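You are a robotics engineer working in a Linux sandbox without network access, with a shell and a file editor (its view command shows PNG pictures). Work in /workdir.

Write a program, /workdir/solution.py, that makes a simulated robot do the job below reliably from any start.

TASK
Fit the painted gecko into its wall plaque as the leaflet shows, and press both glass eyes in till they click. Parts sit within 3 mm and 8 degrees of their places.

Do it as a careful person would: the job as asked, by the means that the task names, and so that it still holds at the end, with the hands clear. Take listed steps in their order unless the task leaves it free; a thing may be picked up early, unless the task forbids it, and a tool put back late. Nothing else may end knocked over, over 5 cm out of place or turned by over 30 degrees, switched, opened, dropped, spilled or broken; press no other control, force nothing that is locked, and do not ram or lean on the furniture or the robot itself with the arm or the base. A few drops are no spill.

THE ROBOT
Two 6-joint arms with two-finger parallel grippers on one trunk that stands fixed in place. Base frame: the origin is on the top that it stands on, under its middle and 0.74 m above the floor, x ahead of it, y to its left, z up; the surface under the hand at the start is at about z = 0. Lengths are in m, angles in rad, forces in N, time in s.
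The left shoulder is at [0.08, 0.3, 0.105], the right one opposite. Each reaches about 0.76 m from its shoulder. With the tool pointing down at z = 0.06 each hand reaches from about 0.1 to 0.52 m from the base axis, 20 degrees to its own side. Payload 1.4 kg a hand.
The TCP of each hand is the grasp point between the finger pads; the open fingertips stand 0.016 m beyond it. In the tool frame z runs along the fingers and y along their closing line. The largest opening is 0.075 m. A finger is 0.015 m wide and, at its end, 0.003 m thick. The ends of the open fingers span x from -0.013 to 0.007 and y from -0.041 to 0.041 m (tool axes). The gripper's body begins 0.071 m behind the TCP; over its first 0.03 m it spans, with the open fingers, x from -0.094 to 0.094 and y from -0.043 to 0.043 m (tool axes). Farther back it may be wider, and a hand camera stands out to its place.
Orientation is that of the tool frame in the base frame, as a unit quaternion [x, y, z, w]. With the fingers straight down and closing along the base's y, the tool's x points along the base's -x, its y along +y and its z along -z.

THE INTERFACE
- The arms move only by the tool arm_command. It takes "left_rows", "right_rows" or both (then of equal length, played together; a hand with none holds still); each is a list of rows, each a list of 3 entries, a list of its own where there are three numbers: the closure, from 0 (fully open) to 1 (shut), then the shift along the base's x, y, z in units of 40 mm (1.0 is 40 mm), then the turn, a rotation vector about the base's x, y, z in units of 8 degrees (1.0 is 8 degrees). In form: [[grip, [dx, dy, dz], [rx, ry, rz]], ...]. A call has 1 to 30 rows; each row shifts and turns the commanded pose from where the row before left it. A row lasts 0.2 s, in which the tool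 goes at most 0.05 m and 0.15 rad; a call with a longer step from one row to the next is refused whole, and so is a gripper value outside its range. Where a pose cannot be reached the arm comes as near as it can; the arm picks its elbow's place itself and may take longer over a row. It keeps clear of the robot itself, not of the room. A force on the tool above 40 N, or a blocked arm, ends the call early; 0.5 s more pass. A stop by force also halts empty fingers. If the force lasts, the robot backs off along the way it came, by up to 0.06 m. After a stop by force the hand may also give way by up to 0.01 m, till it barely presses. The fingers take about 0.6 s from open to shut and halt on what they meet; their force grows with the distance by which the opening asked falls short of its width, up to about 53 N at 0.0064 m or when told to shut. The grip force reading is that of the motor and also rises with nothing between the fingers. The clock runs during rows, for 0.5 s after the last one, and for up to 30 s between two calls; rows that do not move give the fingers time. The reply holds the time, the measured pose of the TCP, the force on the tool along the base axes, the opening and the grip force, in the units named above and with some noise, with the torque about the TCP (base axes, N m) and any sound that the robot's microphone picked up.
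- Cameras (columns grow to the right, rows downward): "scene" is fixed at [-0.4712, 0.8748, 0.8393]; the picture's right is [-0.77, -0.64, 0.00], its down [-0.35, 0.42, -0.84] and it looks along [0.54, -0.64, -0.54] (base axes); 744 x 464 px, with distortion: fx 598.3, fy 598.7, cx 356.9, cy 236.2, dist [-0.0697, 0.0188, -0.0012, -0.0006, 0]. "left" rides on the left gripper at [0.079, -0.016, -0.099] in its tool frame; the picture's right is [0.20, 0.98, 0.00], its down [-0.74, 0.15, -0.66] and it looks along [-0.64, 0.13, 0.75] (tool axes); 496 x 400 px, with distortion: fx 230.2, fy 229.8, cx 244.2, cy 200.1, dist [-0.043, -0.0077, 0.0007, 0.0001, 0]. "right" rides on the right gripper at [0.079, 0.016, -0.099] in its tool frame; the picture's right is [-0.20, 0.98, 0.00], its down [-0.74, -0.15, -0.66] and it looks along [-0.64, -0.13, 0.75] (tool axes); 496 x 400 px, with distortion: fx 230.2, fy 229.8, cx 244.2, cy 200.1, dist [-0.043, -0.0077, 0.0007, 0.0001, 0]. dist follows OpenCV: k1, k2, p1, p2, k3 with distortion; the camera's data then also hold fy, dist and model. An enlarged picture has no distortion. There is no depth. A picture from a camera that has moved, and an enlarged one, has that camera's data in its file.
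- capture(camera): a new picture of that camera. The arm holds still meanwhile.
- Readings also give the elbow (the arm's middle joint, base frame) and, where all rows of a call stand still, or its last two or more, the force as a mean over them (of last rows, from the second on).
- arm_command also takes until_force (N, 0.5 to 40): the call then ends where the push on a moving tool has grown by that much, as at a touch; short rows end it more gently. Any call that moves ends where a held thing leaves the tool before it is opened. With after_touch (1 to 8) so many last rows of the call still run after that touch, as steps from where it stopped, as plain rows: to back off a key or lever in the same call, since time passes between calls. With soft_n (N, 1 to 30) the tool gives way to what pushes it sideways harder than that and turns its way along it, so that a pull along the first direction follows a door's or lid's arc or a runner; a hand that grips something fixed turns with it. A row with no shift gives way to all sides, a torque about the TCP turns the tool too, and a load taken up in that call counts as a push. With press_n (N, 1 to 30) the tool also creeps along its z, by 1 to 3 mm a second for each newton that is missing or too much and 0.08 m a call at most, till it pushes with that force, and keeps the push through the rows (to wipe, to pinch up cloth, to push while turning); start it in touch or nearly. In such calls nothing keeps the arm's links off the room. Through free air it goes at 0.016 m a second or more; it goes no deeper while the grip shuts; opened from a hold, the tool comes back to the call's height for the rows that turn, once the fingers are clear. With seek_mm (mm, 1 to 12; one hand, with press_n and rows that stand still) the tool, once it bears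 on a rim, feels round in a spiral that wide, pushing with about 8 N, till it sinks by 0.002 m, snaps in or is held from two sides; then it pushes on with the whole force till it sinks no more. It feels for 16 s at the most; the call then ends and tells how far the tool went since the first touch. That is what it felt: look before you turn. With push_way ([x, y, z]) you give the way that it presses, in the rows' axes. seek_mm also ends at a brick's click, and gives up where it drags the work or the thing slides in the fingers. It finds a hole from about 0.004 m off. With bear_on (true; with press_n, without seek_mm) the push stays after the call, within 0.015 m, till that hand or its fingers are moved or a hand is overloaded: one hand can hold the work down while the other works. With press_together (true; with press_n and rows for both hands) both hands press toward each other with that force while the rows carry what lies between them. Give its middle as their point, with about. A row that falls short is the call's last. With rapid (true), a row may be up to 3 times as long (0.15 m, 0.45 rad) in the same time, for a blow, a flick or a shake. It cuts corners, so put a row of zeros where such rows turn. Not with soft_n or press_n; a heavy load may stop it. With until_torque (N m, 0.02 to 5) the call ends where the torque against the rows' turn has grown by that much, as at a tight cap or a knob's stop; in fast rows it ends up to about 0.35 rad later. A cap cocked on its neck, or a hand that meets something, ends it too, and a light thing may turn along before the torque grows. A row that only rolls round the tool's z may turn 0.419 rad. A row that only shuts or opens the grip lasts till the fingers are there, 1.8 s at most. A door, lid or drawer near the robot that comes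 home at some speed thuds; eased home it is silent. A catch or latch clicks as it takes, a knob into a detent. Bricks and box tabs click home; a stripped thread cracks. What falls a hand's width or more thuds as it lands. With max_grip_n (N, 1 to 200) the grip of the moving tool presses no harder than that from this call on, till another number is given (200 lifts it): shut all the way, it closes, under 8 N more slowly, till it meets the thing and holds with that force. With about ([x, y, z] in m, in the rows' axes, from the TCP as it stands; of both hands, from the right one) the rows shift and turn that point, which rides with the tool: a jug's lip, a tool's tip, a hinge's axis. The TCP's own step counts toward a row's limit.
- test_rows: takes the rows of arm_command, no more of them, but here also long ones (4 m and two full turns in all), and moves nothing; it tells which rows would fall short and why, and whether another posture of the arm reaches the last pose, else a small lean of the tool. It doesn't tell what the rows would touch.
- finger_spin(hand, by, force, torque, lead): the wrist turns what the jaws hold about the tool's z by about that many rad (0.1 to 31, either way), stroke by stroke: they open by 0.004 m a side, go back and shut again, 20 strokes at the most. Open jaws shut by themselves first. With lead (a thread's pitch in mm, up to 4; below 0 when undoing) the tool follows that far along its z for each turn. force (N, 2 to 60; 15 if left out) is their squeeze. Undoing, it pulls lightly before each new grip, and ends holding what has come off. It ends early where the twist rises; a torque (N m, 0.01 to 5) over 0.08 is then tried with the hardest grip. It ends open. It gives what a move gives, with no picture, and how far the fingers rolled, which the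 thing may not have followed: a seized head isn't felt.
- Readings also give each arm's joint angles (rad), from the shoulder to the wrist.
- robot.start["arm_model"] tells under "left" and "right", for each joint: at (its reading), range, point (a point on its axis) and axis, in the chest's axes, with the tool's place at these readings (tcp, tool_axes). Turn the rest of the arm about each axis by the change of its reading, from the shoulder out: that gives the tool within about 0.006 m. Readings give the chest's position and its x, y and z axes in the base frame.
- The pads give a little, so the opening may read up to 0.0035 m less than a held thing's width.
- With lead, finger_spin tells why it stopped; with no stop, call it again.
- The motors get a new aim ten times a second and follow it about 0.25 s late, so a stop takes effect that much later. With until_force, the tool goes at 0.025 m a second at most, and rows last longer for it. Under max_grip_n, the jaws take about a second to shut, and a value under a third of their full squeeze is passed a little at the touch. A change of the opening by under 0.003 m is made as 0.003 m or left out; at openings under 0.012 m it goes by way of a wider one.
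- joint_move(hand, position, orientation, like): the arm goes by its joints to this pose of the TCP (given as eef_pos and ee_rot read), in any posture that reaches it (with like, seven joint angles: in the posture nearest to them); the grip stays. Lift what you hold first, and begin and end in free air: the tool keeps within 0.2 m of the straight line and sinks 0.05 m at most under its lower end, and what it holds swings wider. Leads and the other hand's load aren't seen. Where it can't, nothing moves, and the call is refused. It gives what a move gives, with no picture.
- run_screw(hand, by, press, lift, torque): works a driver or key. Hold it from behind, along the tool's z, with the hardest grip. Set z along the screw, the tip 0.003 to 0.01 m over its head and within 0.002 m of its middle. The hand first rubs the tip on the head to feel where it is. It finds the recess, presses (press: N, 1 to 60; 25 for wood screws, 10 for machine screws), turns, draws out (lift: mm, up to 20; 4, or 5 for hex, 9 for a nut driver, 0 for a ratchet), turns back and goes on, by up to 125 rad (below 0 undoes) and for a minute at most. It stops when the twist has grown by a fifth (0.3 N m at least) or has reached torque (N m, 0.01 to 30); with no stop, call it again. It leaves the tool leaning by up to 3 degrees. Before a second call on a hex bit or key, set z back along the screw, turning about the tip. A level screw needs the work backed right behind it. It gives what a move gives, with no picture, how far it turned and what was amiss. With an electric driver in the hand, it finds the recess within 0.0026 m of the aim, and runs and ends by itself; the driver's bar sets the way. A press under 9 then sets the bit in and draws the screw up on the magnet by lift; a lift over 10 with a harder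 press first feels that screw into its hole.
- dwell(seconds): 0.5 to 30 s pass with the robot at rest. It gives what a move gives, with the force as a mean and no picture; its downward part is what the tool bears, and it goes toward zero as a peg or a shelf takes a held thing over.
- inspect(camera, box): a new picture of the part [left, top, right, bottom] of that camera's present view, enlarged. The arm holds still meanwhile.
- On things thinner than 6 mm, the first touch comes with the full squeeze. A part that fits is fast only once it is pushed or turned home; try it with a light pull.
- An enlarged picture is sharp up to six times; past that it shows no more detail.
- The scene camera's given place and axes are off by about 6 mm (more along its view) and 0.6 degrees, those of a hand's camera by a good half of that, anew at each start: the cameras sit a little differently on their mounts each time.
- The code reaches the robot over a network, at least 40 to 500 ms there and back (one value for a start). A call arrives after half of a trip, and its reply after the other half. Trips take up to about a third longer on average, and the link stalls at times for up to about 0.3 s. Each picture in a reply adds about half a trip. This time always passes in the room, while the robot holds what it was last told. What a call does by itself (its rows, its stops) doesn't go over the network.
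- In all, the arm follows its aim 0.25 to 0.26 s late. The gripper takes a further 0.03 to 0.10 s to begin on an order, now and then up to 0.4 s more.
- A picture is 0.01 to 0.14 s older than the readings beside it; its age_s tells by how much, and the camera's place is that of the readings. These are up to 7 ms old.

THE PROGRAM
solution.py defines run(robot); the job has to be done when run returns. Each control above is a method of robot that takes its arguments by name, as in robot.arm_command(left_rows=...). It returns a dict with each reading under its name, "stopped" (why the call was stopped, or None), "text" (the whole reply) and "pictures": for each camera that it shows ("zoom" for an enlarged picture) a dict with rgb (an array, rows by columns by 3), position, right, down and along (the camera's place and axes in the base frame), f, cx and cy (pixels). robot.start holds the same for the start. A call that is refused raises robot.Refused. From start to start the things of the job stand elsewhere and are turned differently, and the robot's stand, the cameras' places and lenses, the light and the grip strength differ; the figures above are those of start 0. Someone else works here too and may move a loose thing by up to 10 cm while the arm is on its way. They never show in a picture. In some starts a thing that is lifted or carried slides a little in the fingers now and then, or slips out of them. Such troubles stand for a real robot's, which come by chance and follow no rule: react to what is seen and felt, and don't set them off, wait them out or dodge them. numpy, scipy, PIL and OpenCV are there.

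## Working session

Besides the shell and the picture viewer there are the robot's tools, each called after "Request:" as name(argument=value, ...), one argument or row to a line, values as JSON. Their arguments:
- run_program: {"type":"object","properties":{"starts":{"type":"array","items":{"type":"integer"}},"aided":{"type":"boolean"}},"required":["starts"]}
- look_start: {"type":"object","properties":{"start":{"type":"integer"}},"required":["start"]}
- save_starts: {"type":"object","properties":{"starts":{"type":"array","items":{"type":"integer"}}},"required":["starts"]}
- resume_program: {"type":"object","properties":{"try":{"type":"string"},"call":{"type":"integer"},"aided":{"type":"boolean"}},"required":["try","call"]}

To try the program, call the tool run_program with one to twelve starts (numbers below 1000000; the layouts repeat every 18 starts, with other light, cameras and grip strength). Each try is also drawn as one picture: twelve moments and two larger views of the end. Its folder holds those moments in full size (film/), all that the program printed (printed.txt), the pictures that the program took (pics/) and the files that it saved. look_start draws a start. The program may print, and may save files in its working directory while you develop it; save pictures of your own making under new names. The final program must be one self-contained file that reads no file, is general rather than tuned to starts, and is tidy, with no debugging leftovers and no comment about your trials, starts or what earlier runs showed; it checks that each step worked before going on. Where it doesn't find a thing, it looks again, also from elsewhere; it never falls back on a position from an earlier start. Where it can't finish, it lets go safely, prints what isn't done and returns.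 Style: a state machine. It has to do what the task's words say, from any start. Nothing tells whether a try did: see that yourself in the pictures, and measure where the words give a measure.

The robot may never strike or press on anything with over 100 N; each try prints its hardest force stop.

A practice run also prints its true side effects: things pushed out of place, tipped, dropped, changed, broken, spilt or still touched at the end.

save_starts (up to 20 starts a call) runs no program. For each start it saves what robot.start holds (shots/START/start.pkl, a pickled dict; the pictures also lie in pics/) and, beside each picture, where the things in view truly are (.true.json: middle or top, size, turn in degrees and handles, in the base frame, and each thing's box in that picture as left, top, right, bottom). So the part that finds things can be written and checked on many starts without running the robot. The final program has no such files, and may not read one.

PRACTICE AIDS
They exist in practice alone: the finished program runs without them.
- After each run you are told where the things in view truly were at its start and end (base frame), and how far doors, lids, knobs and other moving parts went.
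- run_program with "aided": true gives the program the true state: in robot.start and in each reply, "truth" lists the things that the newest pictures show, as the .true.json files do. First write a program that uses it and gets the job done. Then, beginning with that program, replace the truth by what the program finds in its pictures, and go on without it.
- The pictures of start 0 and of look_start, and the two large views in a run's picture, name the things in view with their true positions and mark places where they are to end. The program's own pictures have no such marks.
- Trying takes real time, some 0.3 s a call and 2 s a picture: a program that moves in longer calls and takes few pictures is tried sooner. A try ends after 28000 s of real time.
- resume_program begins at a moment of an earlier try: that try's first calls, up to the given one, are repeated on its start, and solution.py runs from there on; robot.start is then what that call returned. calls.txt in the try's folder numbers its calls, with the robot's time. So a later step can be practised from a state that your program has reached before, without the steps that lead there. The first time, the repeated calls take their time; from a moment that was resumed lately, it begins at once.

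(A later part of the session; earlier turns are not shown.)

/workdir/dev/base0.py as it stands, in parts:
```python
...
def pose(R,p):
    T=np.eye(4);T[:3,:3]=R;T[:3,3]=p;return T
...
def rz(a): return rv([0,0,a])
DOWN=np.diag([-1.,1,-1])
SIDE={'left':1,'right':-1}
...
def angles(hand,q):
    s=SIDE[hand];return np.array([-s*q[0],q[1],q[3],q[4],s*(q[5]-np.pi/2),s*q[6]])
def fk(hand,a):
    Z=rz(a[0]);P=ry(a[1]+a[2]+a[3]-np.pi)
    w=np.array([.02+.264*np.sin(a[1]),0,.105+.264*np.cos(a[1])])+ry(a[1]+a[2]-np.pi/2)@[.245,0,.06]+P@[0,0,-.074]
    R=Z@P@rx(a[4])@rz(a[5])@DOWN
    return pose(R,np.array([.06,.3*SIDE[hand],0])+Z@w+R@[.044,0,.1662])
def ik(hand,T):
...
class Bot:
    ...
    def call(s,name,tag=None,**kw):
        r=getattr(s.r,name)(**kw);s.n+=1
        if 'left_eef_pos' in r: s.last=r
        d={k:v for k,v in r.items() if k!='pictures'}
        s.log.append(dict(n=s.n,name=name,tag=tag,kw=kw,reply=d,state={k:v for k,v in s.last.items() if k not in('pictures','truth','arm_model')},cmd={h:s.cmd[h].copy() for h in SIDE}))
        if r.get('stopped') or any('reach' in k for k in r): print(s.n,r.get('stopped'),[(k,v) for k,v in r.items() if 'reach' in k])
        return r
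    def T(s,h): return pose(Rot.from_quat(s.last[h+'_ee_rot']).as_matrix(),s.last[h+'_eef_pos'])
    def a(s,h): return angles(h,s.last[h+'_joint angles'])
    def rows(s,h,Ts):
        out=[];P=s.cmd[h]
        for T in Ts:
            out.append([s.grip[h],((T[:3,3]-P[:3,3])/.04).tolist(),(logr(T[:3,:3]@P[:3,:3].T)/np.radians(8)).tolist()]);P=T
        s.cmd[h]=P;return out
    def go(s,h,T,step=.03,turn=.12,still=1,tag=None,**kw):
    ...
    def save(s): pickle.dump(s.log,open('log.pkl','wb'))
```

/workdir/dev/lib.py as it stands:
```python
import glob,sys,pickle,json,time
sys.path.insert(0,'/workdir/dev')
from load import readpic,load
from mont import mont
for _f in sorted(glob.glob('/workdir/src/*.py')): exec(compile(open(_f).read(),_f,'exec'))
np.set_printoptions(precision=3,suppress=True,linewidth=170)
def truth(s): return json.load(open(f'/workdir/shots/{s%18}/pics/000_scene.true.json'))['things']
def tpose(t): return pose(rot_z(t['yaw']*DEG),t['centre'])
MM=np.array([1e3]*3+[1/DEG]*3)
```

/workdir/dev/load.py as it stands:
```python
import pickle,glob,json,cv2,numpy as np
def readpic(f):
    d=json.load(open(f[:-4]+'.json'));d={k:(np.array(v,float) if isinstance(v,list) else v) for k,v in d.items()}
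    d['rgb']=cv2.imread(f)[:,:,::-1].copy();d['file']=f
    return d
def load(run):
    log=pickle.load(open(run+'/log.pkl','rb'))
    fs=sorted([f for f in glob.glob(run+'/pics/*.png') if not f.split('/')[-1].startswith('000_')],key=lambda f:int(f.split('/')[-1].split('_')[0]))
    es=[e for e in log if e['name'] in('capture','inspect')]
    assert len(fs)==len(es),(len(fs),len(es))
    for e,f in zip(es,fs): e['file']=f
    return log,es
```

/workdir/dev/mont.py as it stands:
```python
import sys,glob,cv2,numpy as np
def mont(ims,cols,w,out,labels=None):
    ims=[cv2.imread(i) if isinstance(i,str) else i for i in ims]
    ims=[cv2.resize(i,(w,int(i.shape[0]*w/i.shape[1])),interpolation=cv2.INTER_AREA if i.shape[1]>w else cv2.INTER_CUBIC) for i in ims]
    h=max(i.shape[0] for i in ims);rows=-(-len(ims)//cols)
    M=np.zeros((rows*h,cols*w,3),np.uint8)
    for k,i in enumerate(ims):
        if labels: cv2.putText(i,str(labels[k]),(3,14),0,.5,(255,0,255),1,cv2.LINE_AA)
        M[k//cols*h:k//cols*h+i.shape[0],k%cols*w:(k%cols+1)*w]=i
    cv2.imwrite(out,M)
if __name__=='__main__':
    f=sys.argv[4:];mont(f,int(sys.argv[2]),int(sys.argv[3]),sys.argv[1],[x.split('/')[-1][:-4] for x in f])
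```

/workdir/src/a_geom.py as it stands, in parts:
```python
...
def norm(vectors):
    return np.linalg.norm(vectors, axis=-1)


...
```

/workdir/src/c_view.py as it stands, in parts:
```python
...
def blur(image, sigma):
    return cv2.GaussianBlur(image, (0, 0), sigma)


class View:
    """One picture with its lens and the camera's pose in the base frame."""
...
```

```bash
cd /workdir; cat > dev/an4.py <<'E'
from lib import *
import base0
for s in(4,12):
  log,es=load(f'runs/005_start{s}');s0=pickle.load(open(f'shots/{s}/start.pkl','rb'))
  for h in('left','right'):
    C=base0.fk(h,base0.angles(h,s0[h+'_joint angles']));C[:3,3]=s0[h+'_eef_pos'];pc=base0.ik(h,C);rows=[];n=0
    print(s,h,C[:3,3])
    for e in log:
        if e['name']!='arm_command' or h+'_rows' not in e['kw']: continue
        if e['reply'].get('stopped') or any('reach' in k for k in e['reply']): break
        for r in e['kw'][h+'_rows']: C=pose(rot(np.array(r[2])*8*DEG)@C[:3,:3],C[:3,3]+np.array(r[1])*.04)
        st=e['state'];a=base0.angles(h,st[h+'_joint angles']);c=base0.ik(h,C);n+=1
        if s==4 and h=='left' and n<22: print(len(e['kw'][h+'_rows']),'move',np.round((c-pc)*1e3).astype(int),'err',np.round((a-c)*1e3).astype(int),'xyz',np.round((np.array(st[h+'_eef_pos'])-C[:3,3])*1e3,1),np.round(C[:3,3],2))
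        F=base0.fk(h,a);w=F[:3,3]-F[:3,:3]@[.044,0,.1662]-[.06,.3*base0.SIDE[h],0]
        rw=np.hypot(w[0],w[1]);el=.02+.264*np.sin(a[1])
        rows.append(np.r_[a-c,c-pc,rw-.02,rw-el,a[1]+a[2]+a[3]-np.pi,a[4],a[1]]);pc=c
    R=np.array(rows)
    for j in range(6):
        k=abs(R[:,6+j])>.05
        X=np.c_[np.sign(R[k,6+j]),np.ones(k.sum())]
        if j==1:X=np.c_[X,R[k,12]-.3]
        co=np.linalg.lstsq(X,R[k,j],rcond=None)[0];print(' joint',j,k.sum(),co*1e3,'rms mrad',((R[k,j]-X@co).std()*1e3).round(1))
E
python3 dev/an4.py
```

```text
4 left [0.3979 0.2967 0.123 ]
17 move [1339 -334  337 -303   -9  -38] err [-7  8 -5  2  6  8] xyz [ 2.2  0.2 -0.7] [0.14 0.62 0.14]
1 move [0 0 0 0 0 0] err [-7  6 -3  2  6  6] xyz [ 1.4  0.3 -0.8] [0.14 0.62 0.14]
30 move [-2053   234  -124   179    18 -1503] err [ 6 -2  5 -4  2  5] xyz [ 1.1  2.5 -0.7] [0.36 0.1  0.1 ]
1 move [-68   8  -5   6   0 -51] err [ 3 -8  9 -8  0  5] xyz [ 0.3  1.2 -0.1] [0.35 0.08 0.1 ]
4 move [   0   13  110 -123    0    0] err [ 3 -6 -4  1  0  2] xyz [1.3 0.1 2.9] [0.35 0.08 0.07]
2 move [   0  -13 -110  123    0    0] err [ 1  4  7 -7  0  2] xyz [-0.3  0.9 -3.5] [0.35 0.08 0.1 ]
8 move [  67  259 -382  126   -5  833] err [-3 -4  5 -2  4  0] xyz [-0.7 -0.2  0.6] [0.37 0.07 0.1 ]
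4 move [   0   -3  131 -128    0    0] err [-5 -4 -9  9  4  0] xyz [-0.1 -1.   3.9] [0.37 0.07 0.07]
2 move [   0    3 -131  128    0    0] err [-3 -1  5 -2  4 -2] xyz [-1.  -0.  -0.6] [0.37 0.07 0.1 ]
8 move [ 141  123 -203   79   -5  759] err [-5  0 -1  1  4 -6] xyz [-0.7 -0.4  0.8] [0.39 0.08 0.1 ]
4 move [   0  -16  155 -139    0    0] err [-5  4 -1  2  4 -6] xyz [-0.9 -0.6 -1. ] [0.39 0.08 0.07]
2 move [   0   16 -155  139    0    0] err [-5 -2 11 -6  4 -4] xyz [-1.  -0.2 -1.6] [0.39 0.08 0.1 ]
8 move [ 139 -135  222  -91   -3  761] err [-2  6  2 -1  3 -4] xyz [-0.3 -0.  -2.2] [0.4  0.11 0.1 ]
4 move [   0   -2  129 -128    0    0] err [-2  0 -1 -1  3 -2] xyz [ 0.3 -0.2 -0.2] [0.4  0.11 0.07]
2 move [   0    2 -129  128    0    0] err [-1  1 14 -6  3 -2] xyz [-1.2  0.7 -3.5] [0.4  0.11 0.1 ]
8 move [  61 -261  382 -126    1  839] err [ -5  14 -10   5   2  -1] xyz [ 0.2 -1.6 -2.3] [0.38 0.12 0.1 ]
4 move [   0   13  110 -123    0    0] err [-3 -7 -5  5  2  1] xyz [ 0.1 -0.7  3.2] [0.38 0.12 0.07]
2 move [   0  -13 -110  123    0    0] err [-3  5 11 -8  2  1] xyz [-1.  -0.1 -4.4] [0.38 0.12 0.1 ]
30 move [ -537   267  -393   135    10 -3022] err [ 5 -5  7 -3 -2  6] xyz [0.5 2.  0.3] [0.35 0.   0.1 ]
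2 move [ -36   16  -24    7    1 -201] err [  4 -11  14  -8   0  11] xyz [0.3 2.  1.4] [ 0.34 -0.02  0.1 ]
4 move [   0   -3  133 -129    0    0] err [ 3 -3  0  2  2  1] xyz [0.5 1.  1.4] [ 0.34 -0.02  0.07]
 joint 0 37 [-3.1882 -0.3417] rms mrad 2.1
 joint 1 27 [-6.9138  0.0883 10.3465] rms mrad 4.1
 joint 2 88 [-6.2621  2.2015] rms mrad 3.6
 joint 3 87 [-4.5921 -0.882 ] rms mrad 3.2
 joint 4 17 [-3.7702  0.832 ] rms mrad 2.3
 joint 5 42 [-6.6095  1.0477] rms mrad 3.4
4 right [ 0.3968 -0.297   0.1225]
 joint 0 15 [-3.5467  1.7832] rms mrad 1.9
 joint 1 14 [-8.2835 -1.9711 43.099 ] rms mrad 3.1
 joint 2 42 [-5.6494 -1.2587] rms mrad 5.1
 joint 3 42 [-4.0195  0.782 ] rms mrad 3.3
 joint 4 1 [-3.8778 -3.8778] rms mrad 0.0
 joint 5 19 [-5.3495 -3.4117] rms mrad 2.5
12 left [0.3973 0.2967 0.1139]
 joint 0 39 [-2.37   -1.7476] rms mrad 2.8
 joint 1 34 [-6.1039 -1.4601  2.8568] rms mrad 3.4
 joint 2 93 [-6.0196  1.5921] rms mrad 4.7
 joint 3 91 [-4.4281  1.0618] rms mrad 4.4
 joint 4 19 [-3.2528  0.7834] rms mrad 2.6
 joint 5 42 [-5.8039  6.2908] rms mrad 4.7
12 right [ 0.3984 -0.2964  0.1214]
 joint 0 26 [-3.5866 -0.8554] rms mrad 2.4
 joint 1 24 [-6.5736  1.5627 10.9927] rms mrad 3.6
 joint 2 60 [-5.6218  1.6537] rms mrad 6.4
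 joint 3 55 [-7.077  -4.9205] rms mrad 8.5
 joint 4 12 [-3.269  -0.1242] rms mrad 2.4
 joint 5 31 [-6.4511 -0.1874] rms mrad 3.5
```

```bash
cd /workdir
cat > dev/exp4.py <<'E'
def run(robot):
    b=Bot(robot)
    try:
        for h in SIDE:
            b.cmd[h]=fk(h,b.a(h));b.cmd[h][:3,3]=b.T(h)[:3,3]
        b.go('left',pose(rz(-.5)@DOWN,[.33,.12,.07]));b.go('right',pose(rz(.9)@DOWN,[.35,-.2,.07]))
        a={h:ik(h,b.cmd[h]) for h in SIDE}
        def step(d,tag,n=1):
            kw={}
            for h in SIDE:
                kw[h+'_rows']=b.rows(h,[fk(h,a[h]+d*(i+1)/n) for i in range(n)]);a[h]=a[h]+d
            b.call('arm_command',tag=tag,**kw)
        for j in range(6):
            for s in [3]*8+[-3]*10+[-1]*8+[3]*8+[1]*6:
                step(np.eye(6)[j]*s*.001,('step',j,s))
        for n in(1,4):
            for j in range(6):
                for s in(40,10,-40,-10): step(np.eye(6)[j]*s*.001,('big',j,s,n),n)
    finally: b.save()
E
cat dev/base0.py dev/exp4.py > solution.py
```

```text
(no output)
```

Request:
run_program(
  starts=[1,6],
  aided=true,
)

```text
start 1: the program ran to its end; ended at 253 s after 290 calls; force stops 0; side effects: none; picture: runs/007_start1/film.png
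truly, at the start (base frame, m): gecko plaque middle [0.32, 0.0, 0.008], turned -90.0 degrees; gecko body middle [0.305, 0.388, 0.018], turned 85.0 degrees; gecko head middle [0.175, -0.194, 0.016], turned -43.0 degrees; thick tail piece middle [0.174, -0.418, 0.008], turned -8.0 degrees; curled tail piece middle [0.162, 0.198, 0.014], turned 155.0 degrees; right front leg middle [0.358, -0.377, 0.018], turned -157.0 degrees; left front leg middle [0.335, 0.254, 0.018], turned -105.0 degrees; right hind leg middle [0.2, 0.305, 0.018], turned -136.0 degrees; left hind leg middle [0.303, -0.256, 0.018], turned -60.0 degrees; glass eye middle [0.41, 0.275, 0.021], turned -90.0 degrees; glass eye middle [0.189, 0.43, 0.006], turned -39.0 degrees; left gecko board middle [0.31, 0.295, 0.009], turned -90.0 degrees; right gecko board middle [0.31, -0.295, 0.005], turned -90.0 degrees; gecko leaflet middle [0.572, -0.023, 0.133], turned -91.0 degrees
truly, at the end (base frame, m): gecko plaque middle [0.32, 0.0, 0.008], turned -90.0 degrees; gecko body middle [0.305, 0.388, 0.018], turned 85.0 degrees; gecko head middle [0.175, -0.194, 0.016], turned -43.0 degrees; thick tail piece middle [0.174, -0.418, 0.008], turned -8.0 degrees; curled tail piece middle [0.162, 0.198, 0.014], turned 155.0 degrees; right front leg middle [0.358, -0.377, 0.018], turned -157.0 degrees; left front leg middle [0.335, 0.254, 0.018], turned -105.0 degrees; right hind leg middle [0.2, 0.305, 0.018], turned -136.0 degrees; left hind leg middle [0.303, -0.256, 0.018], turned -60.0 degrees; glass eye middle [0.41, 0.275, 0.021], turned -90.0 degrees; glass eye middle [0.189, 0.43, 0.006], turned -39.0 degrees; right gecko board middle [0.31, -0.295, 0.005], turned -90.0 degrees; left gecko board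 middle [0.31, 0.295, 0.009], turned -90.0 degrees; gecko leaflet middle [0.572, -0.023, 0.133], turned -91.0 degrees

start 6: the program ran to its end; ended at 329 s after 290 calls; force stops 0; side effects: none; picture: runs/007_start6/film.png
truly, at the start (base frame, m): gecko plaque middle [0.355, 0.042, 0.008], turned -96.0 degrees; gecko body middle [0.187, 0.193, 0.008], turned 84.0 degrees; gecko head middle [0.384, -0.392, 0.008], turned 95.0 degrees; thick tail piece middle [0.241, -0.309, 0.018], turned 135.0 degrees; curled tail piece middle [0.272, 0.342, 0.018], turned 3.0 degrees; right front leg middle [0.465, -0.38, 0.008], turned -55.0 degrees; left front leg middle [0.385, 0.304, 0.018], turned -105.0 degrees; right hind leg middle [0.368, 0.471, 0.013], turned 156.0 degrees; left hind leg middle [0.353, -0.206, 0.018], turned -60.0 degrees; glass eye middle [0.46, 0.325, 0.021], turned -90.0 degrees; glass eye middle [0.277, 0.442, 0.016], turned -13.0 degrees; left gecko board middle [0.36, 0.345, 0.009], turned -90.0 degrees; right gecko board middle [0.36, -0.245, 0.005], turned -90.0 degrees; gecko leaflet middle [0.616, 0.054, 0.133], turned -90.0 degrees
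truly, at the end (base frame, m): gecko plaque middle [0.355, 0.042, 0.008], turned -96.0 degrees; gecko body middle [0.187, 0.193, 0.008], turned 84.0 degrees; gecko head middle [0.384, -0.392, 0.008], turned 95.0 degrees; thick tail piece middle [0.241, -0.309, 0.018], turned 135.0 degrees; curled tail piece middle [0.272, 0.342, 0.018], turned 3.0 degrees; right front leg middle [0.465, -0.38, 0.008], turned -55.0 degrees; left front leg middle [0.385, 0.304, 0.018], turned -105.0 degrees; right hind leg middle [0.368, 0.471, 0.013], turned 156.0 degrees; left hind leg middle [0.353, -0.206, 0.018], turned -60.0 degrees; glass eye middle [0.46, 0.325, 0.021], turned -90.0 degrees; glass eye middle [0.277, 0.442, 0.016], turned -13.0 degrees; right gecko board middle [0.36, -0.245, 0.005], turned -90.0 degrees; left gecko board middle [0.36, 0.345, 0.009], turned -90.0 degrees; gecko leaflet middle [0.616, 0.054, 0.133], turned -90.0 degrees
```

```bash
cd /workdir; cat > dev/an5.py <<'E'
from lib import *
import base0
for s in(1,6):
    log=pickle.load(open(f'runs/007_start{s}/log.pkl','rb'))
    for h in('left','right')[:2 if s==1 else 1]:
        print(s,h)
        E=[(e['tag'],base0.angles(h,e['state'][h+'_joint angles']),base0.ik(h,e['cmd'][h])) for e in log]
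        for j in range(6):
            k=[i for i,e in enumerate(E) if e[0] and e[0][0]=='step' and e[0][1]==j]
            print(' j',j,'mv',' '.join('%d'%round((E[i][1][j]-E[i-1][1][j])*1e3) for i in k))
            print('    err',' '.join('%d'%round((E[i][1][j]-E[i][2][j])*1e3) for i in k))
        for n in(1,4):
            print(' big',n,[[round((e[1][j]-e[2][j])*1e3) for e in E if e[0] and e[0][0]=='big' and e[0][1]==j and e[0][3]==n] for j in range(6)])
E
python3 dev/an5.py
```

```text
1 left
 j 0 mv 3 2 3 2 2 5 2 5 0 -4 -1 -2 -2 -3 -2 -5 -4 -3 0 0 -4 2 -2 -1 0 -6 4 2 0 3 4 1 4 2 0 5 -2 0 2 3
    err -1 -2 -2 -3 -4 -2 -3 -1 2 1 3 4 5 5 6 4 3 3 4 5 2 5 4 4 5 0 1 0 -3 -3 -2 -4 -3 -4 -5 -1 -4 -5 -4 -2
 j 1 mv 0 0 2 0 5 2 0 3 0 0 -2 2 -2 -1 1 -1 0 -9 2 -2 0 0 0 0 -4 -6 0 0 0 0 3 0 5 4 1 0 0 0 6 0
    err -4 -7 -8 -11 -9 -10 -13 -13 -10 -7 -6 -1 0 2 6 8 11 5 8 7 8 9 10 11 8 3 0 -3 -6 -9 -9 -12 -10 -9 -9 -10 -11 -12 -7 -8
 j 2 mv 0 2 5 2 2 3 4 3 -3 0 -7 -2 -2 0 -7 0 -3 -7 0 0 0 0 0 -2 0 0 0 2 10 0 0 4 0 1 0 0 7 0 0 4
    err 2 1 3 2 1 1 2 2 2 5 1 2 3 6 2 5 5 1 2 3 4 5 6 5 6 7 4 3 10 7 4 5 2 0 -1 -2 4 3 2 5
 j 3 mv 2 2 0 7 0 0 7 1 0 2 0 -5 0 0 -7 0 -7 2 0 -2 -4 0 0 0 -8 1 2 -2 0 9 0 -2 7 0 0 9 2 0 0 0
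    err -4 -5 -8 -4 -7 -10 -6 -8 -5 0 3 1 4 7 3 6 2 7 8 7 4 5 6 7 0 2 1 -4 -7 -1 -4 -9 -5 -8 -9 -1 0 -1 -2 -3
 j 4 mv 0 0 0 7 0 5 -2 7 0 0 0 -5 0 -7 -4 0 0 -7 0 0 0 0 0 -7 0 0 0 2 0 0 5 0 9 -2 0 6 0 0 0 0
    err -1 -4 -7 -3 -6 -4 -9 -5 -2 1 4 2 5 1 0 3 6 2 3 4 5 6 7 1 2 3 0 -1 -4 -7 -5 -8 -2 -7 -8 -3 -4 -5 -6 -7
 j 5 mv 0 7 0 0 6 8 0 4 0 0 -5 0 0 -6 -1 -4 -5 0 0 -5 0 0 0 0 -7 0 0 1 4 0 0 3 6 1 0 6 0 0 0 1
    err -8 -4 -7 -10 -7 -2 -5 -4 -1 2 0 3 6 3 5 4 2 5 6 2 3 4 5 6 0 1 -2 -4 -3 -6 -9 -9 -6 -8 -9 -4 -5 -6 -7 -7
 big 1 [[-2, 1, 7, 5], [-17, -8, 3, 0], [9, 2, 14, 1], [-3, 3, 10, 4], [-6, -3, 2, 5], [-8, -8, 8, 2]]
 big 4 [[-2, -3, 4, 2], [-10, -11, 4, 7], [2, -3, 4, -4], [-5, -4, 8, 11], [-4, -5, 2, 5], [-5, -6, 4, 4]]
1 right
 j 0 mv 4 0 7 1 2 5 6 1 0 -3 -2 -2 -3 -2 -3 -2 -5 -2 -2 0 -2 -3 0 0 -2 0 0 2 2 1 4 3 4 3 0 2 -2 2 0 5
    err -4 -7 -3 -5 -6 -4 -1 -3 0 0 1 2 2 3 3 4 2 3 2 3 2 0 1 2 1 2 -1 -2 -3 -5 -4 -4 -3 -3 -4 -3 -6 -5 -6 -2
 j 1 mv -1 0 5 0 3 0 6 5 2 0 0 -2 -7 -4 0 -3 0 -5 -4 0 0 0 0 0 0 0 0 0 0 0 0 0 5 -1 0 1 0 7 -1 1
    err -2 -5 -3 -6 -6 -9 -6 -4 1 4 7 8 4 3 6 6 9 7 4 5 6 7 8 9 10 11 8 5 2 -1 -4 -7 -5 -9 -10 -10 -11 -5 -7 -7
 j 2 mv 0 0 3 7 0 5 6 5 -7 -5 -4 2 -2 -7 0 0 -10 0 0 0 -2 0 0 -9 -2 0 0 9 2 2 3 7 0 9 0 0 0 0 0 2
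    err 2 -1 -1 3 0 2 5 7 3 1 0 5 6 2 5 8 1 4 5 6 5 6 7 -1 -2 -1 -4 2 1 0 0 4 1 7 6 5 4 3 2 3
 j 3 mv 3 0 4 0 2 10 -2 9 0 0 -5 0 -4 0 -5 -3 -4 -3 0 0 0 0 0 -4 0 0 0 0 0 5 2 -2 7 0 0 0 0 0 0 9
    err -4 -7 -6 -9 -10 -3 -8 -2 1 4 2 5 4 7 5 5 4 4 5 6 7 8 9 6 7 8 5 2 -1 1 0 -5 -1 -4 -5 -6 -7 -8 -9 -1
 j 4 mv 0 5 0 0 4 5 0 4 0 -2 0 0 -5 0 -6 0 -3 -4 -1 0 0 0 -4 0 0 0 0 2 0 0 5 0 5 0 0 4 0 0 0 0
    err -3 -1 -4 -7 -6 -4 -7 -6 -3 -2 1 4 2 5 2 5 5 4 4 5 6 7 4 5 6 7 4 3 0 -3 -1 -4 -2 -5 -6 -3 -4 -5 -6 -7
 j 5 mv 2 -2 2 7 3 0 0 4 0 0 0 -4 -3 0 -4 -2 -5 0 -5 0 2 0 -2 -2 -3 0 0 0 0 7 0 5 0 7 0 0 0 0 0 3
    err 1 -4 -5 -1 -1 -4 -7 -6 -3 0 3 2 2 5 4 5 3 6 2 3 6 7 6 5 3 4 1 -2 -5 -1 -4 -2 -5 -1 -2 -3 -4 -5 -6 -4
 big 1 [[-1, 1, 8, 7], [-10, -6, 4, 4], [-4, 2, 3, -1], [-1, -5, 7, 3], [-2, -3, 4, 7], [-7, -6, 6, 0]]
 big 4 [[-3, -6, 2, 2], [-8, -6, 6, 7], [-4, 3, 3, 4], [-9, -4, 5, 8], [-5, -3, 4, 5], [-3, 0, 7, 5]]
6 left
 j 0 mv 2 2 0 3 4 3 2 1 0 -1 -2 -2 -3 -4 -1 -4 -2 0 -1 -4 0 0 -3 0 0 0 0 1 0 2 4 3 0 5 0 0 2 0 4 0
    err 1 0 -3 -3 -2 -2 -3 -5 -2 0 1 2 2 1 3 2 3 6 6 3 4 5 3 4 5 6 3 1 -2 -3 -2 -2 -5 -3 -4 -5 -4 -5 -2 -3
 j 1 mv 0 0 2 2 1 11 -2 5 0 0 -3 0 0 -5 -6 -1 0 0 0 0 0 -13 0 0 -3 2 0 0 0 0 0 5 0 3 0 0 0 6 0 0
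    err 1 -2 -3 -4 -6 2 -3 -1 2 5 5 8 11 9 6 8 11 14 15 16 17 5 6 7 5 8 5 2 -1 -4 -7 -5 -8 -8 -9 -10 -11 -6 -7 -8
 j 2 mv 0 5 0 5 2 0 2 5 0 -4 -1 0 0 -6 -6 -2 -7 0 -5 0 -2 0 0 0 0 0 3 4 2 1 2 10 0 2 2 0 2 1 -1 0
    err -1 1 -2 0 -1 -4 -5 -3 0 -1 1 4 7 4 1 2 -2 1 -3 -2 -3 -2 -1 0 1 2 2 3 2 0 -1 6 3 2 3 2 3 3 1 0
 j 3 mv 7 -2 0 0 7 2 7 0 0 0 0 -5 1 -1 -7 0 -6 0 0 0 -7 2 0 0 0 0 -2 0 2 2 -2 9 -2 2 7 0 0 0 2 -2
    err 3 -2 -5 -8 -4 -5 -1 -4 -1 2 5 3 7 9 5 8 5 8 9 10 4 7 8 9 10 11 6 3 2 1 -4 2 -3 -4 2 1 0 -1 0 -3
 j 4 mv 0 0 5 0 5 0 4 5 0 -2 0 -5 2 -2 -7 0 0 -7 0 0 0 -5 0 0 0 -4 2 0 0 5 0 4 0 3 0 0 0 6 0 0
    err -3 -6 -4 -7 -5 -8 -7 -5 -2 -1 2 0 5 6 2 5 8 4 5 6 7 3 4 5 6 3 2 -1 -4 -2 -5 -4 -7 -7 -8 -9 -10 -5 -6 -7
 j 5 mv 2 5 2 0 4 0 7 3 0 0 -7 2 -2 -7 0 -5 0 0 -5 0 0 0 0 -7 0 0 1 0 0 6 -2 7 0 5 0 2 -2 0 4 3
    err -6 -4 -5 -8 -7 -10 -6 -6 -3 0 -4 1 2 -2 1 -1 2 5 1 2 3 4 5 -1 0 1 -1 -4 -7 -4 -9 -5 -8 -6 -7 -6 -9 -10 -7 -5
 big 1 [[-2, 1, 6, 5], [-13, -11, 10, 7], [-7, -5, -5, -2], [7, -1, 13, 11], [-4, -9, 7, 5], [-8, -4, 6, 4]]
 big 4 [[-3, -3, 2, 2], [-10, -8, 6, 7], [-9, -3, -2, 0], [-8, -1, 13, 14], [-6, -7, 2, 1], [-5, -8, 1, 5]]
```

```bash
cd /workdir
cat dev/mk2.py | head -50; cat dev/an1.py; cat dev/an2.py; cat dev/gen_model.py; cat dev/exp2.py
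```

```text
from mk1 import *
from scipy.optimize import least_squares
from scipy import ndimage as ni
import itertools
NAMES=['gecko body','gecko head','thick tail piece','curled tail piece','right front leg','left front leg','right hind leg','left hind leg']
def green(rgb):
    f=cv2.GaussianBlur(rgb.astype(np.float32),(0,0),.8);return (f[...,1]-np.maximum(f[...,0],f[...,2]))/(f.sum(2)+20)
def dots(rgb,amin=12):
    g=green(rgb)>.022;lab,n=ni.label(ni.binary_fill_holes(g)&~g);out=[]
    R=rgb[...,0].astype(float)
    for i,sl in enumerate(ni.find_objects(lab)):
        m=lab==i+1
        if m.sum()<amin or m.sum()>4000: continue
        ring=ni.binary_dilation(m,iterations=4)&~ni.binary_dilation(m,iterations=2);core=ni.binary_erosion(m,iterations=1)
        if core.sum()<3: continue
        a,b=np.median(R[core]),np.median(R[ring])
        if abs(a-b)<25: continue
        w=np.clip(((R-b)/(a-b)-.25)*2,0,1)*ni.binary_dilation(m,iterations=2)
        yy,xx=np.nonzero(w);ww=w[yy,xx];c=np.array([xx@ww,yy@ww])/ww.sum()
        C=np.cov(np.c_[xx,yy].T,aweights=ww);ar=4*np.pi*np.sqrt(np.linalg.det(C))
        if abs(ar/ww.sum()-1)>.2: continue
        col=np.median(rgb[core],0)
        out.append([*c,np.sqrt(ww.sum()/np.pi),-1 if a<b else (col[0]-col[1])/col[0]])
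    return np.array(out).reshape(-1,4)
if __name__=='__main__':
    model={};views=[]
    log,es=load('runs/004_start13')
    for e in es:
        if e['tag'] in NAMES:
            n=e['tag'];t=[t for t in truth(13) if t['name']==n][0];p=readpic(e['file'])
            im=rectify(p,np.linalg.inv(campose(p))@tpose(t),.008,(.08,.05),.0002)
            lab,_=ni.label(ni.binary_fill_holes(green(im)>.022));k=np.bincount(lab[200:320,330:500].ravel())[1:].argmax()+1
            d=dots(im);d=d[lab[d[:,1].astype(int),d[:,0].astype(int)]==k]
            model[n]=np.c_[d[:,0]*.0002-.08,.05-d[:,1]*.0002,d[:,2]*.0002,d[:,3]];print(n,len(d))
    for run,s in(('004_start13',13),('004_start2',2),('005_start4',4),('005_start12',12)):
        log,es=load('runs/'+run)
        for e in es:
            n=e['tag'] if isinstance(e['tag'],str) else (e['tag'][1] if e['tag'] else None)
            if n not in NAMES or e['name']!='inspect': continue
            cam='scene' if isinstance(e['tag'],str) else e['tag'][0]
            t=[t for t in truth(s) if t['name']==n][0];p=readpic(e['file'])
            if t['tilt'] and cam=='scene': continue
            M=np.linalg.inv(campose(p))@tpose(t);d=dots(p['rgb'])
            if len(d)<4: continue
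            A=np.linalg.inv(np.c_[M[:3,0],M[:3,1],M[:3,3]+.008*M[:3,2]])
            q=np.c_[(d[:,0]-p['cx'])/p['f'],(d[:,1]-p['cy'])/p['f'],np.ones(len(d))]@A.T;q=(q[:,0]+1j*q[:,1])/q[:,2]
            m=model[n][:,0]+1j*model[n][:,1];best=(0,0)
            for i,j in itertools.combinations(range(len(m)),2):
                if abs(m[i]-m[j])<.015: continue
                for a,b in itertools.permutations(range(len(q)),2):
from lib import *
import base0
RP,RN=along_outline(RECESS,.0015)
def rim(view):
    N=at_height(RN,0);e=Edges(at_height(RP,.008),np.cross(UP,N),N,view.red,25,.3)
    return lambda M:[e]
res=[]
for run,s in(('005_start4',4),('005_start12',12)):
    log,es=load('runs/'+run);P=tpose(truth(s)[0])
    for e in es:
        if e['tag'] and e['tag'][1]=='plaque' and e['tag'][0]!='scene':
            v=View(readpic(e['file']));h=e['tag'][0]
            cv2.fillPoly(v.hidden,[np.array([[170,150],[190,160],[175,330],[280,320],[290,175],[315,175],[430,330],[420,400],[40,400],[40,270]] if h=='left' else [[185,172],[205,180],[215,320],[300,320],[300,155],[320,150],[450,270],[450,400],[70,400],[80,320]])],1)
            M0=inv(v.pose)@P
            img=blur(v.red,1.5);img=np.clip((img-np.percentile(img[:250],45))/40,-1,1)
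            pr=at_height(np.r_[RP[::4]+.004*RN[::4],RP[::4]-.004*RN[::4]],.008);w=np.r_[np.ones(len(pr)//2),-np.ones(len(pr)//2)]
            c=slid_poses(M0,.024,.003,np.arange(-6,7,2)*DEG);M=c[score_poses(v,img,c,pr,w).argmax()]
            f=fit_edges(v,rim(v),M,[.006,.005,.004,.003,.002,.001,.001],M0,[.02]*3+[.1]*3)
            C=P@inv(f.M);sd=np.sqrt(np.diag(np.linalg.inv(f.information)))*MM
            a=base0.angles(h,e['state'][h+'_joint angles'])
            print(s,h[0],f.count,'%.2f'%f.share,np.round(np.r_[C[:3,3]-v.pose[:3,3],rotvec(C@inv(v.pose))]*MM,1),np.round(sd[[0,2,3]],2),np.round(a,2))
            res.append(dict(s=s,h=h,a=a,read=v.pose,M=f.M,info=f.information,share=f.share,P=P,state=e['state']))
pickle.dump(res,open('dev/an1.pkl','wb'))
from lib import *
import base0
res=pickle.load(open('dev/an1.pkl','rb'))
def grav(h,a):
    # torque-like terms
    def U(a):
        z1=.264*np.cos(a[1]);z2=z1+(rot_y(a[1]+a[2]-np.pi/2)@[.245,0,.06])[2];T=base0.fk(h,a)
        return 1.4*z1*.5+1.0*(z1+z2)/2+.6*z2+.9*apply(T,[-.04,0,-.11])[2]
    return np.array([(U(a+1e-4*e)-U(a))/1e-4 for e in np.eye(6)])*9.8
for s in(4,12):
  for h in('left','right'):
    D=[r for r in res if r['s']==s and r['h']==h]
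    mounts=[inv(base0.fk(h,r['a']))@r['read'] for r in D];mt=pose(Rotation.from_matrix([m[:3,:3] for m in mounts]).mean().as_matrix(),np.mean([m[:3,3] for m in mounts],0))
    print(s,h,'mount',untwist(mt),np.std([untwist(inv(mt)@m) for m in mounts],0)*MM)
    for r in D: r['aa']=base0.ik(h,r['read']@inv(mt));r['g']=grav(h,r['aa'])
    for useg in(0,1):
        def f(x,det=False):
            out=[]
            for r in D:
                C=base0.fk(h,r['aa']+x[:6]-useg*x[15:21]*r['g'])@mt@twist(x[6:12]);P=r['P']@twist([x[12],x[13],0,0,0,x[14]])
                Ct=P@inv(r['M']);tip=inv(mt)[:3,3]
                out.append(np.r_[apply(C,tip)-apply(Ct,tip),rotvec(C@inv(Ct))])
            out=np.array(out)
            if det: return out*MM
            return np.r_[(out/([.0005]*3+[.003]*3)).ravel(),x/([.05]*6+[.003]*3+[.005]*3+[.0005,.0005,.005]+[.01]*6)]
        x=least_squares(f,np.zeros(21),x_scale='jac').x;o=f(x,1)
        print('  g',useg,'off',x[:6]/DEG,'mount',x[6:12]*MM,'comp',x[15:]*1e3,'\n     rms',o.std(0),'max',abs(o).max(0))
    if h=='left':print(np.round(o,2))
import pickle,numpy as np,cv2,textwrap
out,REC=pickle.load(open('dev/model.pkl','rb'))
def grow(P,d):
    E=np.roll(P,-1,0)-P;N=np.c_[E[:,1],-E[:,0]]/np.linalg.norm(E,axis=1)[:,None];M=N+np.roll(N,1,0)
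    return P+d*M/np.maximum((M*N).sum(1),.6)[:,None]
def txt(A,ind,fmt='%.1f'):
    rows=[','.join((fmt%v).rstrip('0').rstrip('.') if '.' in fmt%v else fmt%v for v in r) for r in A]
    return '"""\n'+textwrap.fill(' '.join(rows),99,initial_indent=' '*ind,subsequent_indent=' '*ind,break_on_hyphens=False)+'"""'
short={'gecko body':'body','gecko head':'head','thick tail piece':'thick tail','curled tail piece':'curled tail'}
s='''
# --------------------------------------------------------------------------------------
# The kit's shapes, in mm. The plaque's frame has its origin in the plaque's middle, the
# gecko's head towards -x and z up. A part's frame has the same axes once it is fitted.
# --------------------------------------------------------------------------------------

def millimetres(text):
    return np.array([row.split(",") for row in text.split()], float) / 1000


RECESS = millimetres('''+txt(REC*1e3,4,'%.2f')+''')

# name: (place in the plaque, outline, painted dots as x, y, radius), in the leaflet's order
SHAPES = {
'''
for n in ['gecko body','gecko head','thick tail piece','curled tail piece','left front leg','right front leg','left hind leg','right hind leg']:
    o=out[n];P=grow(o['outline'],.0002 if 'body' in n else 0)
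    s+='    "%s": ("%.2f,%.2f", %s, %s),\n'%(short.get(n,n),*(o['place']*1e3),txt(P*1e3,8,'%.2f'),txt(o['dots'][:,:3]*1e3,8,'%.2f'))
s+='}\nSOCKETS = millimetres("%s")  # the eyes\' holes, in the head\'s frame\n'%' '.join('%.2f,%.2f,8'%tuple(h*1e3) for h in out['gecko head']['holes'])
open('src/b_shapes.py','w').write(s)
GP=np.array([[x,y,z] for x in(-.094,.01) for y in(-.045,.045) for z in(-.071,-.1)]+[[.1,y,z] for y in(-.035,.035) for z in(-.08,-.12)]+[[-.044+.07*np.cos(t),.07*np.sin(t),z] for t in np.arange(8)*np.pi/4 for z in(-.17,-.27)]+[[0,.04,.016],[0,-.04,.016]])
def free(T,L):
    P=GP@T[:3,:3].T+T[:3,3]
    bad=(abs(P[:,1]-L[1])<.25)&(P[:,2]<.3)&(P[:,0]>L[0]-.0965-.03+.5*P[:,2])
    return not bad.any() and P[:,2].min()>.04 and np.hypot(P[:,0],P[:,1]).min()>.09
def look(h,P,roll,dz,back,L,tilt=0):
    a0=np.arctan2(P[1]-.3*SIDE[h],P[0]-.06)
    R=rz(a0)@ry(-tilt)@rz(roll)@DOWN
    T=pose(R,np.array(P)-R@[back,0,dz])
    return T if margin(h,T)>.04 and free(T,L) else None
def run(robot):
    b=Bot(robot);tr=robot.start['truth'];L=[t for t in tr if 'leaf' in t['name']][0]['centre']
    park={h:pose(rz(SIDE[h]*1.3)@ry(-.3)@DOWN,[.14,SIDE[h]*.62,.15]) for h in SIDE}
    def hop(h,T):
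        for P in (b.cmd[h],T):
            Q=P.copy();Q[2,3]=max(Q[2,3],.11)
            if margin(h,Q)>0: b.go(h,Q,still=0)
        b.go(h,T,still=2)
    try:
        for h in SIDE: b.go(h,park[h])
        pic=b.call('capture',camera='scene')['pictures']['scene']
        for t in tr:
            if 'board' in t['name'] or 'leaf' in t['name']: continue
            if 'plaque' in t['name']:
                b.zoom('scene',pic,t['centre'],.17,tag=('scene','plaque'))
                for dy in(-.1,0,.1):
                    for dx in(-.04,.04): b.zoom('scene',pic,np.add(t['centre'],[dx,dy,0]),.02,tag=('scene','plaque'))
            else: b.zoom('scene',pic,t['centre'],.02,tag=('scene',t['name']))
        for h in SIDE:
            for t in tr:
                P=np.array(t['centre'])
                if 'board' in t['name'] or 'leaf' in t['name']: continue
                if 'plaque' in t['name']:
                    for dx,dy in((0,.1),(0,0),(0,-.1),(-.05,.05),(-.05,-.05)):
                        for roll in(-1.8,-.9,0,.9,1.8):
                            T=look(h,P+[dx,dy,0],roll,.07,.03,L)
                            if T is None: continue
                            hop(h,T);b.call('capture',camera=h,tag=(h,'plaque'))
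                elif P[1]*SIDE[h]>0:
                    for roll,tilt in((-1.9,.3),(0,0),(1.9,.3)):
                        T=look(h,P,roll,.07,.05,L,tilt)
                        if T is None: continue
                        hop(h,T);p=b.call('capture',camera=h,tag=(h,t['name']))['pictures'][h]
                        b.zoom(h,p,P,max(t['size'])*.5+.012,tag=(h,t['name']))
            hop(h,park[h])
        h='left'
        for g in(0,.4,.6,.8,.86,1):
            b.grip[h]=g;b.go(h,b.cmd[h],still=6);b.call('capture',camera=h,tag=(h,'grip'));b.call('inspect',camera=h,box=[150,110,350,270],tag=(h,'grip'))
    finally: b.save()
```

```bash
cd /workdir; python3 - <<'E'
import sys;sys.path.insert(0,'dev')
from lib import *
fs=[]
for r in('005_start4','005_start12','004_start2','004_start13'):
    log,es=load('runs/'+r)
    for e in es:
        t=e['tag'];n=t if isinstance(t,str) else (t[1] if t else '')
        if 'eye' in n and e['name']=='inspect': fs.append(e['file'])
ims=[]
for f in fs:
    im=cv2.imread(f);H,W=im.shape[:2];v=View(readpic(f));s=int(f.split('start')[1].split('/')[0])
    a=blur(v.rgb,1.5);am=(a[...,0]-2.2*a[...,2]);am[:40]=am[-40:]=-99;am[:,:40]=am[:,-40:]=-99
    y,x=np.unravel_index(blur(am,4).argmax(),am.shape);r=int(v.focal[0]*.016/(.14 if W<600 else norm(v.pose[:3,3]-[.4,.3,0])))
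    c=cv2.getRectSubPix(im,(2*r,2*r),(float(x),float(y)));c=cv2.resize(c,(240,240),interpolation=cv2.INTER_CUBIC)
    cv2.putText(c,f[5:16]+f.split('/')[-1][:3],(2,12),0,.4,(255,0,255));ims.append(c)
while len(ims)%7: ims.append(ims[0]*0)
cv2.imwrite('v/f.png',np.vstack([np.hstack(ims[i:i+7]) for i in range(0,len(ims),7)]))
for s in range(18): print(s,[(t['centre'],t['size'],t['yaw'],t['tilt']) for t in truth(s) if 'eye' in t['name']])
E
```

```text
0 [([0.41, 0.225, 0.021], [0.012, 0.012, 0.017], -90.0, 0), ([0.279, 0.397, 0.006], [0.012, 0.012, 0.017], -8.0, 88)]
1 [([0.41, 0.275, 0.021], [0.012, 0.012, 0.017], -90.0, 0), ([0.189, 0.43, 0.006], [0.012, 0.012, 0.017], -39.0, 88)]
2 [([0.46, 0.225, 0.021], [0.012, 0.012, 0.017], -90.0, 0), ([0.515, 0.455, 0.006], [0.012, 0.012, 0.017], -99.0, 88)]
3 [([0.46, 0.225, 0.021], [0.012, 0.012, 0.017], -90.0, 0), ([0.304, 0.184, 0.016], [0.012, 0.012, 0.017], 64.0, 88)]
4 [([0.46, 0.275, 0.021], [0.012, 0.012, 0.017], -90.0, 0), ([0.442, 0.17, 0.006], [0.012, 0.012, 0.017], -31.0, 88)]
5 [([0.41, 0.275, 0.021], [0.012, 0.012, 0.017], -90.0, 0), ([0.441, -0.024, 0.006], [0.012, 0.012, 0.017], 109.0, 88)]
6 [([0.46, 0.325, 0.021], [0.012, 0.012, 0.017], -90.0, 0), ([0.277, 0.442, 0.016], [0.012, 0.012, 0.017], -13.0, 88)]
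7 [([0.46, 0.325, 0.021], [0.012, 0.012, 0.017], -90.0, 0), ([0.278, 0.493, 0.006], [0.012, 0.012, 0.017], -150.0, 88)]
8 [([0.46, 0.325, 0.021], [0.012, 0.012, 0.017], -90.0, 0), ([0.348, 0.133, 0.016], [0.012, 0.012, 0.017], 4.0, 88)]
9 [([0.41, 0.225, 0.021], [0.012, 0.012, 0.017], -90.0, 0), ([0.454, 0.1, 0.006], [0.012, 0.012, 0.017], -77.0, 88)]
10 []
11 [([0.46, 0.325, 0.021], [0.012, 0.012, 0.017], -90.0, 0), ([0.481, 0.584, 0.006], [0.012, 0.012, 0.017], -43.0, 88)]
12 [([0.432, 0.314, 0.021], [0.012, 0.012, 0.017], -97.0, 0), ([0.276, 0.312, 0.016], [0.012, 0.012, 0.017], 86.0, 88)]
13 [([0.455, 0.319, 0.021], [0.012, 0.012, 0.017], -92.0, 0), ([0.616, 0.409, 0.006], [0.012, 0.012, 0.017], 177.0, 88)]
14 [([0.46, 0.325, 0.021], [0.012, 0.012, 0.017], -90.0, 0), ([0.174, 0.403, 0.006], [0.012, 0.012, 0.017], -93.0, 88)]
15 [([0.46, 0.225, 0.021], [0.012, 0.012, 0.017], -90.0, 0), ([0.318, 0.334, 0.016], [0.012, 0.012, 0.017], 4.0, 88)]
16 [([0.41, 0.275, 0.021], [0.012, 0.012, 0.017], -90.0, 0), ([0.281, 0.231, 0.016], [0.012, 0.012, 0.017], 26.0, 88)]
17 [([0.41, 0.325, 0.021], [0.012, 0.012, 0.017], -90.0, 0)]
```

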